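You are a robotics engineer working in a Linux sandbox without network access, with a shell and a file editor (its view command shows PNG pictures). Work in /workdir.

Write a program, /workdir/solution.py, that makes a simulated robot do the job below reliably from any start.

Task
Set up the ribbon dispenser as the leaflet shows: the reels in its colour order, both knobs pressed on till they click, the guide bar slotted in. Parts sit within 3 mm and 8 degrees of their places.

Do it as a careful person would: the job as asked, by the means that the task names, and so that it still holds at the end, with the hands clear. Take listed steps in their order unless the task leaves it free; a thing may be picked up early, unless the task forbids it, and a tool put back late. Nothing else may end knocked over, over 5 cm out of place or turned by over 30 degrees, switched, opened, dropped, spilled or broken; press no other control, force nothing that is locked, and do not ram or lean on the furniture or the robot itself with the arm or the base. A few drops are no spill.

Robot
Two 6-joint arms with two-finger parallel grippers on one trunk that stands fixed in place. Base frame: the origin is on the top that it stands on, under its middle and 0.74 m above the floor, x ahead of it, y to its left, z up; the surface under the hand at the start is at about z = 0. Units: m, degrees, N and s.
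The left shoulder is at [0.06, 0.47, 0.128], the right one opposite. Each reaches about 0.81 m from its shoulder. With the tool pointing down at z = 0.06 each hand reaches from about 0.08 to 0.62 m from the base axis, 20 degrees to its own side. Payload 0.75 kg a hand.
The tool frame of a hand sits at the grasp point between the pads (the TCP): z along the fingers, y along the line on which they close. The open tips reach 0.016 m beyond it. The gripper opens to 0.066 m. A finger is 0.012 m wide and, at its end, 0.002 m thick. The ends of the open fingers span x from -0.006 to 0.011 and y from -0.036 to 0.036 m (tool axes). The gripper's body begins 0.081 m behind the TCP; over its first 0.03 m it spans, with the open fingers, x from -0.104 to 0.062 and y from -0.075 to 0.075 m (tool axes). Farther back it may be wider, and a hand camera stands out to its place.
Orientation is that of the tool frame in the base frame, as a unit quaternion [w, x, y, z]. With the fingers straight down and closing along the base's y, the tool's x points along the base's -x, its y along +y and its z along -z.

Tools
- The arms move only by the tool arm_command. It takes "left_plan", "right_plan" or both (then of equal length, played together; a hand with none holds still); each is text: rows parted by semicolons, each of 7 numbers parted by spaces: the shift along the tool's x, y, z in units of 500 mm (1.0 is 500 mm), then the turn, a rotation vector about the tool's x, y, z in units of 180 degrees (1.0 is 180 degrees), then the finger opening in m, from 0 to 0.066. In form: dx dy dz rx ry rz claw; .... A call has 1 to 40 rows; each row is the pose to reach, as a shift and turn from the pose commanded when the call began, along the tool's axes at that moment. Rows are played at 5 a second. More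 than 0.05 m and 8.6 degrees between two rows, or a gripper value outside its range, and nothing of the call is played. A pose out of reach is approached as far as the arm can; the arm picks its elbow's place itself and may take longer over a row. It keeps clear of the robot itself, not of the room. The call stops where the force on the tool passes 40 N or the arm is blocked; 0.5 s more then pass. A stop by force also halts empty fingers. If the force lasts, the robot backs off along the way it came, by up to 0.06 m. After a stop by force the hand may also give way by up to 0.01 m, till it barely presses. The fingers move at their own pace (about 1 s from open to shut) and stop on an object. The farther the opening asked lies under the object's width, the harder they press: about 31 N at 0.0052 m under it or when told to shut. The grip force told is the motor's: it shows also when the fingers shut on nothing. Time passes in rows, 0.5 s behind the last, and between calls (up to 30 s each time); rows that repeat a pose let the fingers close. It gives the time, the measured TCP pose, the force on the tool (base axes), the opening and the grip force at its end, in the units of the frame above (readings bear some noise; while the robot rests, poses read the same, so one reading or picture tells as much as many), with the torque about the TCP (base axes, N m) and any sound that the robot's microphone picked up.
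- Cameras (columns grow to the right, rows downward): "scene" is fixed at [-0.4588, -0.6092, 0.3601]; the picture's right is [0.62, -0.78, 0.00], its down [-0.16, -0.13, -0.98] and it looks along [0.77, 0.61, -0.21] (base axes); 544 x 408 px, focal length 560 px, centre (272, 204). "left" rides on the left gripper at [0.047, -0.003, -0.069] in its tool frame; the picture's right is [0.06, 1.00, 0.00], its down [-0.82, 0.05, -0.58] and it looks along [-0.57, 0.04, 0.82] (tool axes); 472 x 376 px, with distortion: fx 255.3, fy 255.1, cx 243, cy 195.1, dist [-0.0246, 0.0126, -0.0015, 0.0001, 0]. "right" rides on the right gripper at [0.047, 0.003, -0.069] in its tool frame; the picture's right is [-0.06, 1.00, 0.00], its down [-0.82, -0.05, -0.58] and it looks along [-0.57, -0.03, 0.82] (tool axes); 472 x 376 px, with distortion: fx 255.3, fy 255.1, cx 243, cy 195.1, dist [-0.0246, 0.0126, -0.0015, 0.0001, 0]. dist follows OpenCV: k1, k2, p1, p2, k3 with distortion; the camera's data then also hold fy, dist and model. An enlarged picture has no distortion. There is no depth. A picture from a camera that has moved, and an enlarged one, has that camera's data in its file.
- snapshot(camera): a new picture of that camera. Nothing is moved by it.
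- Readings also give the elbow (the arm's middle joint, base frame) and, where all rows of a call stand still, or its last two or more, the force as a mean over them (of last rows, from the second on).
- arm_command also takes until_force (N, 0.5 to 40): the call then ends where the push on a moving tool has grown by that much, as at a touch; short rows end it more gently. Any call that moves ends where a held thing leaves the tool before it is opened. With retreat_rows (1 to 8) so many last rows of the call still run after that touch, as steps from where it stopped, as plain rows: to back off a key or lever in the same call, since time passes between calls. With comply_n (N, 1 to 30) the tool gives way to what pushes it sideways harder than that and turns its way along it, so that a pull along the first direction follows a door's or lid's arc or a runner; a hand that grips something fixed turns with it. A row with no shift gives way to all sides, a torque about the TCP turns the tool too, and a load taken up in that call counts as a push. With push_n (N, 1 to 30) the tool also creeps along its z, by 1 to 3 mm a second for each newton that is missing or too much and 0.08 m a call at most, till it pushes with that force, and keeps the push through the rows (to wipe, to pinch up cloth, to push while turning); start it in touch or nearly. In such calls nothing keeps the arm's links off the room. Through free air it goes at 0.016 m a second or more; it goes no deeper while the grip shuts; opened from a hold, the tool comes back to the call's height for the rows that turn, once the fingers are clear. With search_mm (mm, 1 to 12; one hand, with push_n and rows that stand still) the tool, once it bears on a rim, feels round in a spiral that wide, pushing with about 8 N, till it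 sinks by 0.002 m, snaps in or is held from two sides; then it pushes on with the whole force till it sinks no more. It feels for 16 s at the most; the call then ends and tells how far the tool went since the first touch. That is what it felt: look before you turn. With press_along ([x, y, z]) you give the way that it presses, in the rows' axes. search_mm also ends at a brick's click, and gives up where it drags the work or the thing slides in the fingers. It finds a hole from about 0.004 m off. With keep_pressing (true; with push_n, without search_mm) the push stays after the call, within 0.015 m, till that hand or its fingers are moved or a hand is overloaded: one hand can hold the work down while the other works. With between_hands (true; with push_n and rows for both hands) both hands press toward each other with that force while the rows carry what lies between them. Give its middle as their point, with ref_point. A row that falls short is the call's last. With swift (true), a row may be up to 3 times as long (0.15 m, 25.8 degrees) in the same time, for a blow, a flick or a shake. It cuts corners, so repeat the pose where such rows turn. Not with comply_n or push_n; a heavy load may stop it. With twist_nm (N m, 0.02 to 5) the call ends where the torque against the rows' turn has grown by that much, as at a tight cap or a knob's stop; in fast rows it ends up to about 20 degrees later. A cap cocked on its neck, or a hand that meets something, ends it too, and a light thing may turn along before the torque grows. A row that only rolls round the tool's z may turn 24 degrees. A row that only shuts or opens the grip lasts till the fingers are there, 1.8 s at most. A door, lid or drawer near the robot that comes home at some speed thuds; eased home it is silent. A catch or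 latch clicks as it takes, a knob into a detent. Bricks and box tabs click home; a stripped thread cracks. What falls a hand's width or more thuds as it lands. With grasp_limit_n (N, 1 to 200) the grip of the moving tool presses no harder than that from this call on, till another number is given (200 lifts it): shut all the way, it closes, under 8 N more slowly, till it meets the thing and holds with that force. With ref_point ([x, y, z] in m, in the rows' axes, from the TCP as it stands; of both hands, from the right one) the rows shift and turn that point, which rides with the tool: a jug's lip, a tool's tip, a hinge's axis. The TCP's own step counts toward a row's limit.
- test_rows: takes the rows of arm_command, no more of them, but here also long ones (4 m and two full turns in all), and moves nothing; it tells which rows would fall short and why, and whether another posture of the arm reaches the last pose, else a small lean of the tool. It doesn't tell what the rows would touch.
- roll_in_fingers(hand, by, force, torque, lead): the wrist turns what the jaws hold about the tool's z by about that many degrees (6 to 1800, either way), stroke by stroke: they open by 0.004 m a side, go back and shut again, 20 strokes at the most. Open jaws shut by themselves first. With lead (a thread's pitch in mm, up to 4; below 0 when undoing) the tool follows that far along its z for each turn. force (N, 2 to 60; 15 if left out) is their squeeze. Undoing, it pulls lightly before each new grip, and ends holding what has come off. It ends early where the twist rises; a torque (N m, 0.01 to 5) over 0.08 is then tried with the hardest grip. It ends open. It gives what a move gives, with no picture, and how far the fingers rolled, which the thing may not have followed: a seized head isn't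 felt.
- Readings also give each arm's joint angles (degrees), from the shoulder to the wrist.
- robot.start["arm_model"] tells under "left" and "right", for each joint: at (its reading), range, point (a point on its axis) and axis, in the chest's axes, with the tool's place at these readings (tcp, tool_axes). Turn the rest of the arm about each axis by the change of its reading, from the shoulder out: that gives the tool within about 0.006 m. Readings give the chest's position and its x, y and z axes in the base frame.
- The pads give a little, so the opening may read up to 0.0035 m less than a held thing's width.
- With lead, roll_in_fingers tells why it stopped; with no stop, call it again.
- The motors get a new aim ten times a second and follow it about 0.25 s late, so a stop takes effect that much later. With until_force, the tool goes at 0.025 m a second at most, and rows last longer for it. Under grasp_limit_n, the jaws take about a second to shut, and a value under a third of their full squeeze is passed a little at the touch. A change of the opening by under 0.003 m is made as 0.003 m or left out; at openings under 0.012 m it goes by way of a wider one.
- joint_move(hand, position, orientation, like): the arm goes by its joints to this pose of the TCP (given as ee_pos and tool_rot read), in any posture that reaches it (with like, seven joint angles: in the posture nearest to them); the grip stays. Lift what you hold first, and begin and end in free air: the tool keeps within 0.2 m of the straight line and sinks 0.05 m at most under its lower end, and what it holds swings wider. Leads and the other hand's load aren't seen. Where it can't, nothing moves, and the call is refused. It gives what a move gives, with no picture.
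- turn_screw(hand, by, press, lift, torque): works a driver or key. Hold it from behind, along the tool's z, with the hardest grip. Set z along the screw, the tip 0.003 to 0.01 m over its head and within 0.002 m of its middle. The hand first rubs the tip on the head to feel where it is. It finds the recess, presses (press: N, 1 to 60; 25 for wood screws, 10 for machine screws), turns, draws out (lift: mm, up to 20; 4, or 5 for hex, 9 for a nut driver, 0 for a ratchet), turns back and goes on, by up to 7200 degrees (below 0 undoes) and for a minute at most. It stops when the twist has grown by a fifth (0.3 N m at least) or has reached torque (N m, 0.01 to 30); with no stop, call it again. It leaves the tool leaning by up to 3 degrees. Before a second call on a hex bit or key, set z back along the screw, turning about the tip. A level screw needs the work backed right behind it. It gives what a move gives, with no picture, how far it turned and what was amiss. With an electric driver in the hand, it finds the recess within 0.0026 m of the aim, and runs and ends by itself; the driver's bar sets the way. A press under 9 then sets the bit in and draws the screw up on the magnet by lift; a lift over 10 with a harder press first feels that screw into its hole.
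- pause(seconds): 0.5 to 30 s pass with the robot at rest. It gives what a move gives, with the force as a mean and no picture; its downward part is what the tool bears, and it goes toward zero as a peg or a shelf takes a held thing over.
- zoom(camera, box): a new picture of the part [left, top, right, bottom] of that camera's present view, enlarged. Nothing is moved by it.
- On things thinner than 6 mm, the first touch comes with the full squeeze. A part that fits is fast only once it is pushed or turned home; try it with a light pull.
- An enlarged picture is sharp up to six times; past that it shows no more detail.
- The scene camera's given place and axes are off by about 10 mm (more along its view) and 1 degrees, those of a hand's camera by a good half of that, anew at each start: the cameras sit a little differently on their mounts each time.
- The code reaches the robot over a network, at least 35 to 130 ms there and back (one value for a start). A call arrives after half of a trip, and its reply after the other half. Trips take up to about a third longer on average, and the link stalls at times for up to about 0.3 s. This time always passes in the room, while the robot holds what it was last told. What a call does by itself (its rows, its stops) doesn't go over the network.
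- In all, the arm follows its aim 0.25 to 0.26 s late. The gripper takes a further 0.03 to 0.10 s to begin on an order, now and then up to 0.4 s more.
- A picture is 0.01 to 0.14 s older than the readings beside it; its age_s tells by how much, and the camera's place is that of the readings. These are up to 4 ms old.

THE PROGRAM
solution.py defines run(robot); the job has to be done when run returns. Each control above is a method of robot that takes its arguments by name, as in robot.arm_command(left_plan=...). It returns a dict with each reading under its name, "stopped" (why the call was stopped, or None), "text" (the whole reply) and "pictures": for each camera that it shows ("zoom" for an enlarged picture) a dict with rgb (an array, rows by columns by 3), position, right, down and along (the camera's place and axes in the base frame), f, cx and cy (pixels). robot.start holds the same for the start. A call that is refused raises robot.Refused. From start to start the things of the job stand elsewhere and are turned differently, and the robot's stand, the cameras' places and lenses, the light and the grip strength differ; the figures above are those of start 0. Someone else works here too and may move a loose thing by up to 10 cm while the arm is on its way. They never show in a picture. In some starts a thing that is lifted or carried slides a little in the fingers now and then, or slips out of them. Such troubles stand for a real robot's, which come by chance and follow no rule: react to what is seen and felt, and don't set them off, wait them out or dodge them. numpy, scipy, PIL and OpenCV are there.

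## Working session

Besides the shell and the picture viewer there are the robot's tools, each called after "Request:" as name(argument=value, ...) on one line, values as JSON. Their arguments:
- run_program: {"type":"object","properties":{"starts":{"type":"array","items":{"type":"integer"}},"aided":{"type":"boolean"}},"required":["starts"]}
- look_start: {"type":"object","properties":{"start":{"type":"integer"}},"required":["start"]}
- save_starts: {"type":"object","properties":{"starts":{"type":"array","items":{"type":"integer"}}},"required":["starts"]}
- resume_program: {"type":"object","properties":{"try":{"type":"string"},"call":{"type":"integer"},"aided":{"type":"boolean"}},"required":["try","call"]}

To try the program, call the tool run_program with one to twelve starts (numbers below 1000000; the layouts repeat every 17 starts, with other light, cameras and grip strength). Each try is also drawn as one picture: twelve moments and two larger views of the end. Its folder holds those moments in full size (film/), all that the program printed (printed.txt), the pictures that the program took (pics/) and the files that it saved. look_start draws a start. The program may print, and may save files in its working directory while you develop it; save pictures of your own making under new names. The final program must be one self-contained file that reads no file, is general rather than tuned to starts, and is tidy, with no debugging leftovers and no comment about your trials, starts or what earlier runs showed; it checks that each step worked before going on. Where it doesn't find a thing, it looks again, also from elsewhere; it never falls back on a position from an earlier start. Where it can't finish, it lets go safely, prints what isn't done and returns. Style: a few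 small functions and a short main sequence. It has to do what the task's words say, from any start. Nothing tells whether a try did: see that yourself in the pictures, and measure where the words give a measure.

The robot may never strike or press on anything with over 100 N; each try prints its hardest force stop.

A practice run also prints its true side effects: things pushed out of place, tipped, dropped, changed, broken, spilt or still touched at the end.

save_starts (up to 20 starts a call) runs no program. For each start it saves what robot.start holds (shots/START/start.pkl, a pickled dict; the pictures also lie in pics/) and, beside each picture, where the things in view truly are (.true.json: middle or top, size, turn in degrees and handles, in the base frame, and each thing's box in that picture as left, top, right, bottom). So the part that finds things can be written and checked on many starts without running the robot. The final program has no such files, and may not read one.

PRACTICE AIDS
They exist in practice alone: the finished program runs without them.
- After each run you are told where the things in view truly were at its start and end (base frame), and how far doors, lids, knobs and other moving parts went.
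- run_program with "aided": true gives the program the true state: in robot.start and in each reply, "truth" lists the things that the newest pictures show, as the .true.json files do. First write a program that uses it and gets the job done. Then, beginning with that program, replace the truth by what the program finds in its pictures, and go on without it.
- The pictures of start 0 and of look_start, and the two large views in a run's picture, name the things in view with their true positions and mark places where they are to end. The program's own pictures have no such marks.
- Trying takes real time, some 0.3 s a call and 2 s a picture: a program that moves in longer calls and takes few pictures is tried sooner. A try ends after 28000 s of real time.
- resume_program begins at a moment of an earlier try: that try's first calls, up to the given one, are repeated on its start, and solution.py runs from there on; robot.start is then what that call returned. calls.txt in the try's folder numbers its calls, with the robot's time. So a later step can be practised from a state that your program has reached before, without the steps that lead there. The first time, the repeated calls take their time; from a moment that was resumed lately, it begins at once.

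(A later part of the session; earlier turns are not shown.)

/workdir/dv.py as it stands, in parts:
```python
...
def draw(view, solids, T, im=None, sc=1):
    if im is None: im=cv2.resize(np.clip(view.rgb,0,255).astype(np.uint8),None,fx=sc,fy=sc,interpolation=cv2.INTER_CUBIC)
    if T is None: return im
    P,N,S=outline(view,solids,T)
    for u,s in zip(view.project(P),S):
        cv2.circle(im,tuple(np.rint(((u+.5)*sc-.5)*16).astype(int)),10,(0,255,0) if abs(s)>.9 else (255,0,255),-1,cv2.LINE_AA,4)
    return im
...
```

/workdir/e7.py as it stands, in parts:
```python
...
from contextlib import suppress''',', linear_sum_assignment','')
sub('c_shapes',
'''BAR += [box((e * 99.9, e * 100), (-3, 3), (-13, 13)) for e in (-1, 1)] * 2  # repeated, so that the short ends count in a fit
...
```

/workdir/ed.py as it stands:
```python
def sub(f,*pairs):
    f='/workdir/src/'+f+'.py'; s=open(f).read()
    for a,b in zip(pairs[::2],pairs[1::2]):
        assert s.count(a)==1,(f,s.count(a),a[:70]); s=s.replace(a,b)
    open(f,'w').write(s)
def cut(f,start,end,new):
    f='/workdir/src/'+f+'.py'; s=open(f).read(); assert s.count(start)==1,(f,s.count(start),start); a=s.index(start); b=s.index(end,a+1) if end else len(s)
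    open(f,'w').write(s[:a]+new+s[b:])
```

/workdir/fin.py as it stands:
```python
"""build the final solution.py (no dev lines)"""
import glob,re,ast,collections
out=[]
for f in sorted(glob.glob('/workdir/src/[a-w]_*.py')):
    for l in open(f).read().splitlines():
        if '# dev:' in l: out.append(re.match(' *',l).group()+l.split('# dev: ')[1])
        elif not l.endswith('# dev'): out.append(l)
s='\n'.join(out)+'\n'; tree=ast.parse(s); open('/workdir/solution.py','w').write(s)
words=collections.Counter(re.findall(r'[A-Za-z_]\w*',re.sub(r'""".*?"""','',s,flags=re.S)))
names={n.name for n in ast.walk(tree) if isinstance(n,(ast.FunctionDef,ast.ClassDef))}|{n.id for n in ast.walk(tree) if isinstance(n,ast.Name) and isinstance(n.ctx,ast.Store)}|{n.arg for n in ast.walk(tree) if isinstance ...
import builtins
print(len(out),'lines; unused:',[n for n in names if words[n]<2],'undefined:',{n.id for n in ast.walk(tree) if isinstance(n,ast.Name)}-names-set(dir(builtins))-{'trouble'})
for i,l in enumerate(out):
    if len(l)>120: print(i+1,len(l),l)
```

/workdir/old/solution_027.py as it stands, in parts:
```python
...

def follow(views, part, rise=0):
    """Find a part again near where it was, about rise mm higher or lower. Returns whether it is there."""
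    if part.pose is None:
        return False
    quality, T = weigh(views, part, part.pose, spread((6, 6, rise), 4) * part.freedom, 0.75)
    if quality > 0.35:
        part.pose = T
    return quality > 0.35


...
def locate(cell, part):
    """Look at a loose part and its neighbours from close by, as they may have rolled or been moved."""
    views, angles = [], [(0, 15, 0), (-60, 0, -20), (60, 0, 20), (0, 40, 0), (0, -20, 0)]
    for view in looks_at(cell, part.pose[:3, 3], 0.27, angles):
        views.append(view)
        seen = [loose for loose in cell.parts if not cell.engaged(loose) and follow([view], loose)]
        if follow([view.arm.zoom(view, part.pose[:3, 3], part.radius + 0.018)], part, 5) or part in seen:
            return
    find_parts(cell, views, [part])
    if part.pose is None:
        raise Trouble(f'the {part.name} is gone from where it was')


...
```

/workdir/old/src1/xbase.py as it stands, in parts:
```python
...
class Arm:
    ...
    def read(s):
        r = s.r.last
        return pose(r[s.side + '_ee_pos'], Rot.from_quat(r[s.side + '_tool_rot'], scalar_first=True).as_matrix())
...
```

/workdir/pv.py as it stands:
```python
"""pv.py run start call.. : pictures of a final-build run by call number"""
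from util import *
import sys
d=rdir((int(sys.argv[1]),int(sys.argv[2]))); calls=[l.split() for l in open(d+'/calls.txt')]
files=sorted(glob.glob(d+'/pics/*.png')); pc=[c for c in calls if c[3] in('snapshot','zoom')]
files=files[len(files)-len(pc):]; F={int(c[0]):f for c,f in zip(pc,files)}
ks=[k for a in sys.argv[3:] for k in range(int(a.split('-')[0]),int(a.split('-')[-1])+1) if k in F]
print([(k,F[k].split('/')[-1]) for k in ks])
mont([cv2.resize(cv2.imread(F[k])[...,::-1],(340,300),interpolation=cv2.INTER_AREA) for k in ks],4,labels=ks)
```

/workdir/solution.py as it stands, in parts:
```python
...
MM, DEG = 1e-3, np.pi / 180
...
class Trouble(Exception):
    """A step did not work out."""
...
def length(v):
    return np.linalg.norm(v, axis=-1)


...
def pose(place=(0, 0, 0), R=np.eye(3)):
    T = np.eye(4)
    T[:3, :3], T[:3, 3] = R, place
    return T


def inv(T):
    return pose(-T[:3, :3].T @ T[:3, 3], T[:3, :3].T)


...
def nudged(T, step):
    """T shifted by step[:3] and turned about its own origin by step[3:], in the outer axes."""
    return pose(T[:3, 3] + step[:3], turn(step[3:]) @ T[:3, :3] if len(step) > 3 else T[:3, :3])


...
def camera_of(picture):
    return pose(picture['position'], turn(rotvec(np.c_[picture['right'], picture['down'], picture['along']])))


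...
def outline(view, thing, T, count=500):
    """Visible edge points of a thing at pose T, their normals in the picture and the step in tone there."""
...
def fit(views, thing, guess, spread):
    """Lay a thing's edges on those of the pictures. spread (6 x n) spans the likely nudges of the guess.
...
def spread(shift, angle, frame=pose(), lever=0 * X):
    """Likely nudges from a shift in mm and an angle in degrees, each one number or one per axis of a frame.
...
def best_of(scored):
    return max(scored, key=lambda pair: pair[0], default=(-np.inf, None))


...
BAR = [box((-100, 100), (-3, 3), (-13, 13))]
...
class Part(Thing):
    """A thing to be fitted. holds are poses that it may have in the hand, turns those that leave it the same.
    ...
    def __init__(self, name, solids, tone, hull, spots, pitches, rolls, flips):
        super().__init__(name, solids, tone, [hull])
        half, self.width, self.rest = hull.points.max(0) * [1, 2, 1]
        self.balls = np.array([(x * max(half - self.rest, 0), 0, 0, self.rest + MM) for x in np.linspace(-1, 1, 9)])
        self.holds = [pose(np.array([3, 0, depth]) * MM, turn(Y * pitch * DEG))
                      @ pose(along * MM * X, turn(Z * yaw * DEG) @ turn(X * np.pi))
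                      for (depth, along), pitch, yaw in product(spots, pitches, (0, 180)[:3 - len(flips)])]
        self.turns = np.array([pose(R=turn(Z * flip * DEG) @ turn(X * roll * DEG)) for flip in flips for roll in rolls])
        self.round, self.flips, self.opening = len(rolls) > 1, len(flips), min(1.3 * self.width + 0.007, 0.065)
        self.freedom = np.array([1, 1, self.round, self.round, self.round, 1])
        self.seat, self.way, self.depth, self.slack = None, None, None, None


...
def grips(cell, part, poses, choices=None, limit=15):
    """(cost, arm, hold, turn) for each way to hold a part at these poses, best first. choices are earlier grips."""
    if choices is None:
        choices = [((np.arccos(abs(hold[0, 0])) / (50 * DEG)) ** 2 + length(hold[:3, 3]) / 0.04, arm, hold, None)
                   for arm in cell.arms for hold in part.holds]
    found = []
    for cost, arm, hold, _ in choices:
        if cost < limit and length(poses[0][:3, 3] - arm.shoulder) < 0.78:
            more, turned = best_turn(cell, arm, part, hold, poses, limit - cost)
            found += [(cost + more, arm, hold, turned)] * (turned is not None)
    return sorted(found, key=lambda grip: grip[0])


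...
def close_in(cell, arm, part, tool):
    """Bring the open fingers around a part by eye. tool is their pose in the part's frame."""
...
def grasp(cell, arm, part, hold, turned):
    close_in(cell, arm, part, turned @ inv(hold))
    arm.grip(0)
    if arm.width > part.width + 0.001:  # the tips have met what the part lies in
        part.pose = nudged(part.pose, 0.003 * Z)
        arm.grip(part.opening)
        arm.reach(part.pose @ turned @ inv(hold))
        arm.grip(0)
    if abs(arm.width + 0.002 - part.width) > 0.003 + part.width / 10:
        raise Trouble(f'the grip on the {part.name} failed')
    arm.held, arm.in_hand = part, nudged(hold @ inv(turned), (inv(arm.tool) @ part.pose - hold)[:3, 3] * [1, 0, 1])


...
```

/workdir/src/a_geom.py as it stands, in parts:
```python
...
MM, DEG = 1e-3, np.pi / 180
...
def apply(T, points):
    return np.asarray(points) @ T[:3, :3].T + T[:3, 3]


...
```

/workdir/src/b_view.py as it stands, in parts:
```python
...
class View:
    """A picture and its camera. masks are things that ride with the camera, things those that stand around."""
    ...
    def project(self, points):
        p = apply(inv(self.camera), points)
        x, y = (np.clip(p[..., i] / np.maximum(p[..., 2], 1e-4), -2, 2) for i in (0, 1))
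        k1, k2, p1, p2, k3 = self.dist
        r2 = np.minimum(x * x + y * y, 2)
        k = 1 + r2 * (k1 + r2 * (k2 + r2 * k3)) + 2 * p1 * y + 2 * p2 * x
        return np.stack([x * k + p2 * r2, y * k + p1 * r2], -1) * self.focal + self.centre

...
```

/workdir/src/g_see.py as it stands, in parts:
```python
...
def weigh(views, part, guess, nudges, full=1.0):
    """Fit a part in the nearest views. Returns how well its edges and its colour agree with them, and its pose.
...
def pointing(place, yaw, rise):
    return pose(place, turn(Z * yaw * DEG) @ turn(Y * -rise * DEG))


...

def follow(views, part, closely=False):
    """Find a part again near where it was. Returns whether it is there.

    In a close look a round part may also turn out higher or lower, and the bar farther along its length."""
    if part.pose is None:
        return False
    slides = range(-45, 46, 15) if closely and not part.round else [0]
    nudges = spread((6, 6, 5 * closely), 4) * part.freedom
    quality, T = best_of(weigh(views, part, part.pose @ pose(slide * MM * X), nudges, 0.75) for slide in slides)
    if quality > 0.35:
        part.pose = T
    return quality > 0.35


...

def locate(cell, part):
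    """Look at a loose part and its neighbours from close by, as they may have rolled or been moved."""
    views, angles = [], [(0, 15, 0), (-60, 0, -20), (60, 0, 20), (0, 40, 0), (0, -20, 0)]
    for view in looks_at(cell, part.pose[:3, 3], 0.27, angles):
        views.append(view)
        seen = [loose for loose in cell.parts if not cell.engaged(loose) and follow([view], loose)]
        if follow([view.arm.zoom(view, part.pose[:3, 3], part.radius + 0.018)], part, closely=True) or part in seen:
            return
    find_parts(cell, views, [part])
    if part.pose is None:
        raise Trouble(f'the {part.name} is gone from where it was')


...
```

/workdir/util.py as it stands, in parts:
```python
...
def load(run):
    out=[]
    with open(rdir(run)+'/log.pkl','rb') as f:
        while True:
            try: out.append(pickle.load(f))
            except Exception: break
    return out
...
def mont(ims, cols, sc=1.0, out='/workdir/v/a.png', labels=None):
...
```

```bash
cd /workdir && cat > t76.py <<'EOF'
import pickle,numpy as np
O=pickle.load(open('v/barscan.pkl','rb')); r=lambda x,f:np.clip(x/f,0,1)
rules={'mean (now)':lambda q,f,n,s:q*r(f,.75)}
for q0 in (0.1,0.2,0.3):
    for full in (0.2,0.45,0.75):
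        rules['px q0=%.1f full=%.2f'%(q0,full)]=lambda q,f,n,s,q0=q0,full=full:(q*r(f,full)-q0)*n
for p in (0.5,0.75,1):
    for full in (0.2,0.45,0.75):
        rules['share^%.2f full=%.2f'%(p,full)]=lambda q,f,n,s,p=p,full=full:q*r(f,full)*s**p
for name,rule in rules.items():
    line='%-24s'%name
    for sel in (lambda t:t[2]=='locate' and t[3]>0.99,lambda t:t[2]=='locate' and t[3]<=0.99,lambda t:t[2]=='see',lambda t:t[2]=='other'):
        E=np.array([abs(w[rule(*w[:,2:].T).argmax(),1]) for t,A in O if sel(t) for w in (A[i:i+7] for i in range(5))])
        line+=' | n=%d >8:%3d >15:%3d'%(len(E),(E>8).sum(),(E>15).sum())
    print(line,[int(A[rule(*A[:,2:].T).argmax(),1]) for t,A in O[-2:]])
EOF
python3 t76.py | head -30
```

```text
mean (now)               | n=205 >8:  9 >15:  4 | n=195 >8: 53 >15: 44 | n=400 >8:140 >15:103 | n=240 >8: 15 >15:  8 [-80, 0]
px q0=0.1 full=0.20      | n=205 >8:  9 >15:  4 | n=195 >8: 26 >15: 13 | n=400 >8:100 >15: 65 | n=240 >8: 33 >15: 22 [0, 0]
px q0=0.1 full=0.45      | n=205 >8:  9 >15:  4 | n=195 >8: 26 >15: 13 | n=400 >8:100 >15: 65 | n=240 >8: 33 >15: 22 [0, 0]
px q0=0.1 full=0.75      | n=205 >8:  9 >15:  4 | n=195 >8: 39 >15: 26 | n=400 >8: 99 >15: 64 | n=240 >8: 33 >15: 22 [-20, 0]
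px q0=0.2 full=0.20      | n=205 >8:  9 >15:  4 | n=195 >8: 26 >15: 13 | n=400 >8: 96 >15: 65 | n=240 >8: 31 >15: 20 [0, 0]
px q0=0.2 full=0.45      | n=205 >8:  9 >15:  4 | n=195 >8: 26 >15: 13 | n=400 >8: 96 >15: 61 | n=240 >8: 31 >15: 20 [0, 0]
px q0=0.2 full=0.75      | n=205 >8:  9 >15:  4 | n=195 >8: 43 >15: 30 | n=400 >8: 96 >15: 56 | n=240 >8: 31 >15: 20 [-20, 0]
px q0=0.3 full=0.20      | n=205 >8:  9 >15:  4 | n=195 >8: 26 >15: 13 | n=400 >8:101 >15: 69 | n=240 >8: 18 >15: 12 [0, 0]
px q0=0.3 full=0.45      | n=205 >8:  9 >15:  4 | n=195 >8: 26 >15: 13 | n=400 >8:101 >15: 65 | n=240 >8: 18 >15: 12 [0, 0]
px q0=0.3 full=0.75      | n=205 >8:  9 >15:  4 | n=195 >8: 46 >15: 33 | n=400 >8:105 >15: 65 | n=240 >8: 18 >15: 12 [-20, 0]
share^0.50 full=0.20     | n=205 >8: 13 >15:  8 | n=195 >8: 22 >15:  9 | n=400 >8: 95 >15: 54 | n=240 >8: 19 >15:  9 [0, 0]
share^0.50 full=0.45     | n=205 >8: 13 >15:  8 | n=195 >8: 22 >15:  9 | n=400 >8: 99 >15: 58 | n=240 >8: 19 >15:  9 [0, 0]
share^0.50 full=0.75     | n=205 >8: 13 >15:  8 | n=195 >8: 42 >15: 29 | n=400 >8:103 >15: 58 | n=240 >8: 19 >15:  9 [-20, 0]
share^0.75 full=0.20     | n=205 >8: 13 >15:  8 | n=195 >8: 22 >15:  9 | n=400 >8: 95 >15: 54 | n=240 >8: 24 >15: 14 [0, 0]
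share^0.75 full=0.45     | n=205 >8: 13 >15:  8 | n=195 >8: 22 >15:  9 | n=400 >8: 95 >15: 54 | n=240 >8: 24 >15: 14 [0, 0]
share^0.75 full=0.75     | n=205 >8: 13 >15:  8 | n=195 >8: 30 >15: 17 | n=400 >8: 95 >15: 50 | n=240 >8: 24 >15: 14 [0, 0]
share^1.00 full=0.20     | n=205 >8: 13 >15:  8 | n=195 >8: 22 >15:  9 | n=400 >8: 95 >15: 54 | n=240 >8: 30 >15: 20 [0, 0]
share^1.00 full=0.45     | n=205 >8: 13 >15:  8 | n=195 >8: 22 >15:  9 | n=400 >8: 95 >15: 54 | n=240 >8: 30 >15: 20 [0, 0]
share^1.00 full=0.75     | n=205 >8: 13 >15:  8 | n=195 >8: 22 >15:  9 | n=400 >8: 95 >15: 50 | n=240 >8: 30 >15: 20 [0, 0]
```

```bash
cd /workdir && cat > t77.py <<'EOF'
from t75 import *
O=pickle.load(open('v/barscan.pkl','rb')); ims=[];lab=[]
for (t,A),r in zip(O,R):
    sc=A[:,2]*np.clip(A[:,3]/.45,0,1)*A[:,5]**.5
    e=[A[i:i+7][sc[i:i+7].argmax(),1] for i in range(5)]; w=max(e,key=abs)
    if t[2]=='locate' and abs(w)>8:
        print(t,np.round(e),A[:,1].round().astype(int),sc.round(2))
        v=View(r[4],r[5]['camera'],[]); im=draw(v,None)
        for off,c in ((0,(0,255,0)),(w,(255,0,0))):
            for u in v.project(apply(r[6],np.array([[s*.1+off*MM,0,0.013] for s in(-1,1)]))): cv2.circle(im,tuple(np.rint(u).astype(int)),5,c,1,cv2.LINE_AA)
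        ims.append(im); lab.append(str(t[:2]))
mont(ims,3,labels=lab)
EOF
python3 t77.py | head -20
```

```text
((20, 55), 356, 'locate', np.float64(0.57)) [-12. -12. -12.  79.  79.] [-55 -39 -26 -12 -12   6  21  36  51  79  85] [0.2  0.25 0.29 0.36 0.36 0.   0.   0.   0.   0.39 0.34]
((20, 55), 461, 'locate', np.float64(0.52)) [-2. -2. -2. -2. 75.] [-70 -49 -34 -25  -9  -2  16  31  46  61  75] [0.15 0.16 0.21 0.23 0.27 0.28 0.   0.   0.   0.   0.28]
((20, 55), 473, 'locate', np.float64(0.52)) [-4. -4. -4. -4. 81.] [-65 -41 -28  -9  -4   6  21  36  51  66  81] [0.15 0.18 0.2  0.2  0.24 0.   0.   0.   0.   0.   0.26]
((20, 55), 557, 'locate', np.float64(1.0)) [-10. -10. -10. -10. -10.] [-62 -49 -32 -15 -10  -2  16  33  32  60  65] [0.26 0.29 0.31 0.41 0.44 0.41 0.31 0.41 0.41 0.39 0.37]
((20, 55), 590, 'locate', np.float64(0.9)) [-22. -22. -22. -22. -23.] [-78 -56 -45 -22 -23  -2  -3  30  48  60  77] [0.37 0.42 0.43 0.54 0.54 0.5  0.51 0.47 0.42 0.39 0.35]
((20, 58), 311, 'locate', np.float64(0.86)) [14. 14. 14. 14. 14.] [-58 -34 -35 -19  -8   3  14  32  46  58  69] [0.26 0.34 0.34 0.39 0.41 0.4  0.42 0.36 0.34 0.33 0.31]
((20, 64), 230, 'locate', np.float64(0.95)) [-14. -14. -14. -14. -14.] [-73 -60 -45 -16 -14 -11   6  24  40  51  71] [0.33 0.37 0.37 0.48 0.48 0.46 0.42 0.35 0.3  0.28 0.26]
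((20, 67), 333, 'locate', np.float64(1.0)) [-54. -37. -35. -21.  -1.] [-54 -37 -35 -21  -1  -3  22  37  52  67  82] [0.03 0.   0.   0.   0.   0.   0.   0.   0.   0.   0.  ]
((22, 68), 256, 'locate', np.float64(1.0)) [ 7. 33. 33. 33. 33.] [-92 -63 -47 -38 -13   7   7  33  33  38  70] [0.17 0.22 0.18 0.21 0.27 0.32 0.33 0.33 0.33 0.28 0.2 ]
```

View /workdir/v/a.png

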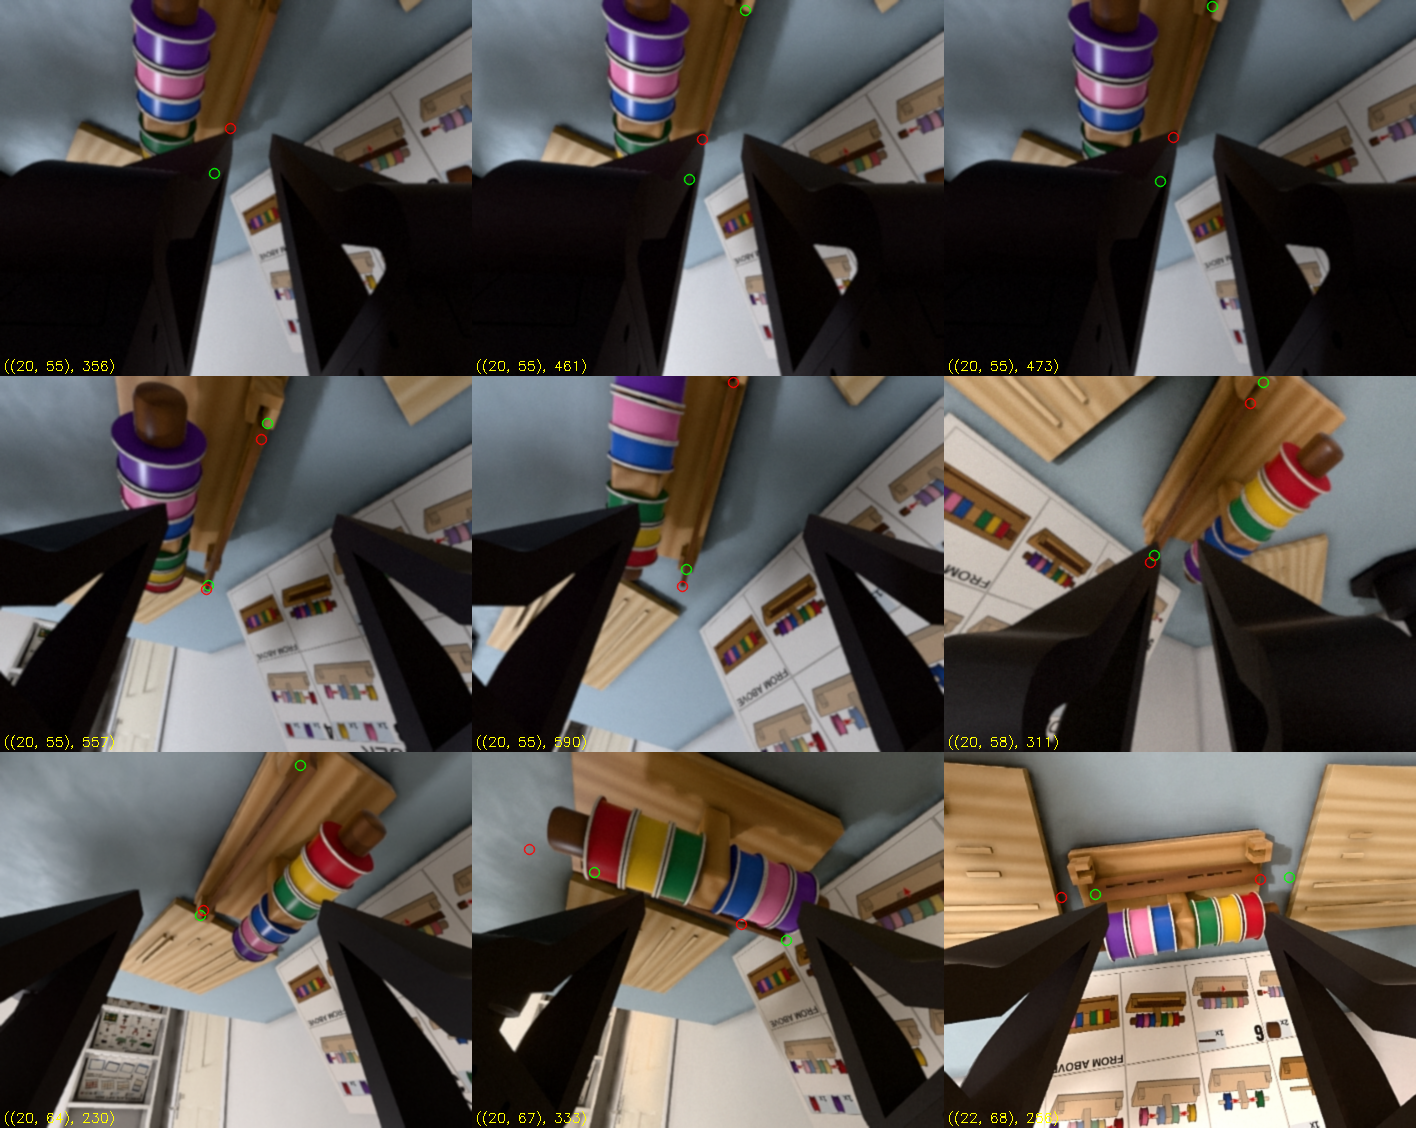

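```bash
cd /workdir && cat > t78.py <<'EOF'
import pickle,numpy as np
exec(open('t76.py').read().split('for name,rule')[0])
R=pickle.load(open('v/bars.pkl','rb'))
clean=[np.linalg.norm((dict(x[5]['things'])['stand']-x[6])[:2,3])>0.1 for x in R]+[True]*2
for name,rule in rules.items():
    if '0.20' in name[-4:]: continue
    line='%-24s'%name
    for kind in('locate','see','other'):
        M=[]
        for (t,A),c in zip(O,clean):
            if c and t[2]==kind:
                s=rule(*A[:,2:].T); e=np.abs(A[:,1]); M.append(s[e>12].max()/max(s[e<9].max(initial=0),1e-6))
        M=np.sort(M); line+=' | %s n=%d wrong %d ratio %s'%(kind,len(M),(M>1).sum(),M[[len(M)//2,-3,-1]].clip(0,9).round(2))
    print(line)
EOF
python3 t78.py | head -20; python3 pv.py 29 148 425-438 | head -c 200; cp v/a.png v/b.png; python3 pv.py 29 144 88-98 | head -c 200; python3 -c "
import cv2,numpy as np
cv2.imwrite('v/a.png',np.vstack([cv2.imread('v/b.png'),cv2.imread('v/a.png')]))"
```

```text
mean (now)               | locate n=52 wrong 6 ratio [0.86 1.16 1.27] | see n=52 wrong 13 ratio [0.95 1.21 1.52] | other n=48 wrong 3 ratio [0.87 9.   9.  ]
px q0=0.1 full=0.45      | locate n=52 wrong 0 ratio [0.75 0.87 0.9 ] | see n=52 wrong 7 ratio [0.88 1.07 1.1 ] | other n=48 wrong 7 ratio [0.82 9.   9.  ]
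px q0=0.1 full=0.75      | locate n=52 wrong 3 ratio [0.74 1.   1.04] | see n=52 wrong 8 ratio [0.88 1.08 1.1 ] | other n=48 wrong 7 ratio [0.82 9.   9.  ]
px q0=0.2 full=0.45      | locate n=52 wrong 0 ratio [0.71 0.87 0.9 ] | see n=52 wrong 7 ratio [0.85 1.1  1.12] | other n=48 wrong 7 ratio [0.79 9.   9.  ]
px q0=0.2 full=0.75      | locate n=52 wrong 4 ratio [0.69 1.02 1.07] | see n=52 wrong 8 ratio [0.85 1.12 1.18] | other n=48 wrong 7 ratio [0.79 9.   9.  ]
px q0=0.3 full=0.45      | locate n=52 wrong 0 ratio [0.62 0.88 0.9 ] | see n=52 wrong 6 ratio [0.81 1.14 1.21] | other n=48 wrong 4 ratio [0.73 9.   9.  ]
px q0=0.3 full=0.75      | locate n=52 wrong 5 ratio [0.58 1.06 1.13] | see n=52 wrong 8 ratio [0.8  1.37 1.43] | other n=48 wrong 4 ratio [0.72 9.   9.  ]
share^0.50 full=0.45     | locate n=52 wrong 0 ratio [0.83 0.93 0.93] | see n=52 wrong 6 ratio [0.89 1.03 1.07] | other n=48 wrong 4 ratio [0.85 9.   9.  ]
share^0.50 full=0.75     | locate n=52 wrong 5 ratio [0.81 1.02 1.07] | see n=52 wrong 7 ratio [0.89 1.07 1.13] | other n=48 wrong 4 ratio [0.85 9.   9.  ]
share^0.75 full=0.45     | locate n=52 wrong 0 ratio [0.81 0.9  0.91] | see n=52 wrong 4 ratio [0.89 1.02 1.07] | other n=48 wrong 5 ratio [0.86 9.   9.  ]
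share^0.75 full=0.75     | locate n=52 wrong 2 ratio [0.81 0.99 1.02] | see n=52 wrong 4 ratio [0.89 1.02 1.07] | other n=48 wrong 5 ratio [0.85 9.   9.  ]
share^1.00 full=0.45     | locate n=52 wrong 0 ratio [0.8  0.89 0.92] | see n=52 wrong 4 ratio [0.92 1.02 1.07] | other n=48 wrong 7 ratio [0.86 9.   9.  ]
share^1.00 full=0.75     | locate n=52 wrong 0 ratio [0.8  0.96 0.98] | see n=52 wrong 4 ratio [0.92 1.02 1.07] | other n=48 wrong 7 ratio [0.86 9.   9.  ]
[(425, '465_right.png'), (426, '466_zoom.png'), (428, '468_right.png'), (430, '470_right.png'), (432, '472_right.png')]
[(88, '106_zoom.png'), (91, '110_right.png'), (92, '111_zoom.png'), (94, '113_right.png'), (95, '114_zoom.png')]
```

View /workdir/v/a.png

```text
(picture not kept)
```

```bash
cd /workdir && cat > e13.py <<'EOF'
from ed import *
cut('g_see','def follow(views, part, closely=False):','    if quality > 0.35:\n        part.pose = T',
'''def follow(views, part, rise=0):
    """Find a part again near where it was, about rise mm higher or lower. Returns whether it is there."""
    if part.pose is None:
        return False
    quality, T = weigh(views, part, part.pose, spread((6, 6, rise), 4) * part.freedom, 0.75)
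''')
sub('g_see',"part.radius + 0.018)], part, closely=True) or part in seen:\n            return\n",
"part.radius + 0.018)], part, 5) or part in seen:\n            if not part.round:\n                find_ends(view, part)\n            return\n",
"def locate(cell, part):",
'''def find_ends(view, bar):
    """Settle where the bar is along its length. Its long edges fit anywhere, so the length of edge explained counts."""
    nudges = spread(6, 4) * bar.freedom
    fits = [weigh([view], bar, bar.pose @ pose(along * MM * X), nudges, 0.45) for along in range(-45, 46, 15)]
    _, bar.pose = best_of(((quality - 0.2) * len(outline(view, bar, T, 9999)[0]), T) for quality, T in fits)


def locate(cell, part):''')
sub('c_shapes',"        self.seat, self.way, self.depth, self.slack = None, None, None, None\n",
"        self.seat, self.way, self.depth, self.slack, self.failed_holds = None, None, None, None, []\n")
sub('h_plan',"""        choices = [((np.arccos(abs(hold[0, 0])) / (50 * DEG)) ** 2 + length(hold[:3, 3]) / 0.04, arm, hold, None)
""","""        choices = [((np.arccos(abs(hold[0, 0])) / (50 * DEG)) ** 2 + length(hold[:3, 3]) / 0.04
                    + sum(hold is failed for failed in part.failed_holds[1:]), arm, hold, None)
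""",
'''best first. choices are earlier grips."""\n''','''best first. choices are earlier grips.

    From a part's second failed grasp on, the holds that fail cost more, so that others are tried."""\n''')
sub('i_do',"    close_in(cell, arm, part, turned @ inv(hold))\n","    part.failed_holds.append(hold)  # until it has worked\n    close_in(cell, arm, part, turned @ inv(hold))\n",
"        raise Trouble(f'the grip on the {part.name} failed')\n","        raise Trouble(f'the grip on the {part.name} failed')\n    part.failed_holds.clear()\n")
EOF
grep -q find_ends src/g_see.py || python3 e13.py; python3 fin.py | head; diff old/solution_027.py solution.py | head -70; rm -rf old/src_030; cp -r src old/src_030
cat > t79.py <<'EOF'
from util import *
import json, solution as S, time
bar=S.Part('guide bar',S.BAR,S.brown,S.BAR[0],[(15,0)],[0],[0],(0,180))
for f,g in (('029_start142/pics/558_left',S.pointing((0.089,0.0645,0.0125),-91,0)),('027_start136/pics/582_right',S.pointing((0.184,-0.219,0.028),-95,0)),('029_start148/pics/468_right',S.pointing((0.198,-0.287,0.028),-87,0))):
    p=json.load(open('runs/'+f+'.json')); p['rgb']=cv2.imread('runs/'+f+'.png')[...,::-1]; v=S.View(p,S.camera_of(p),[])
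    G=S.fit([v],bar,g,S.spread(6,2))[1] if '142' in f else S.best_of(S.weigh([v],bar,S.nudged(g,np.array([x,y,0])),S.spread(6,2)) for x in(-.02,-.01,0,.01,.02) for y in(-.02,-.01,0,.01,.02))[1]
    out=[]
    for off in (-44,-30,-12,0,12,30,44):
        bar.pose=G@S.pose(off*S.MM*S.X); S.find_ends(v,bar); out.append(round((S.inv(G)@bar.pose)[0,3]*1000))
    print(f,out)
print(len(S.outline(v,bar,S.pose((0.2,2,0)),9999)[0]))
EOF
python3 t79.py 2>&1 | tail -8
```

```text
1612 lines; unused: [] undefined: set()
400c400
<         self.seat, self.way, self.depth, self.slack = None, None, None, None
---
>         self.seat, self.way, self.depth, self.slack, self.failed_holds = None, None, None, None, []
1041a1042,1048
> def find_ends(view, bar):
>     """Settle where the bar is along its length. Its long edges fit anywhere, so the length of edge explained counts."""
>     nudges = spread(6, 4) * bar.freedom
>     fits = [weigh([view], bar, bar.pose @ pose(along * MM * X), nudges, 0.45) for along in range(-45, 46, 15)]
>     _, bar.pose = best_of(((quality - 0.2) * len(outline(view, bar, T, 9999)[0]), T) for quality, T in fits)
> 
> 
1048a1056,1057
>             if not part.round:
>                 find_ends(view, part)
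1136c1145
<         on_rod(knob, end, KNOB_X, 4)
---
>         on_rod(knob, end, KNOB_X, 3)
1188c1197,1199
<     """(cost, arm, hold, turn) for each way to hold a part at these poses, best first. choices are earlier grips."""
---
>     """(cost, arm, hold, turn) for each way to hold a part at these poses, best first. choices are earlier grips.
> 
>     From a part's second failed grasp on, the holds that fail cost more, so that others are tried."""
1190c1201,1202
<         choices = [((np.arccos(abs(hold[0, 0])) / (50 * DEG)) ** 2 + length(hold[:3, 3]) / 0.04, arm, hold, None)
---
>         choices = [((np.arccos(abs(hold[0, 0])) / (50 * DEG)) ** 2 + length(hold[:3, 3]) / 0.04
>                     + sum(hold is failed for failed in part.failed_holds[1:]), arm, hold, None)
1265a1278
>     part.failed_holds.append(hold)  # until it has worked
1274a1288
>     part.failed_holds.clear()
1322c1336,1337
<     check_hold(arm)
---
>     with suppress(Trouble):  # a part that is badly held has to be lowered all the more
>         check_hold(arm)
029_start142/pics/558_left [0, 0, 0, 0, 0, 0, 0]
027_start136/pics/582_right [0, 0, 0, 0, 0, 0, 0]
029_start148/pics/468_right [0, 0, 0, 0, 0, 0, 0]
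0
```

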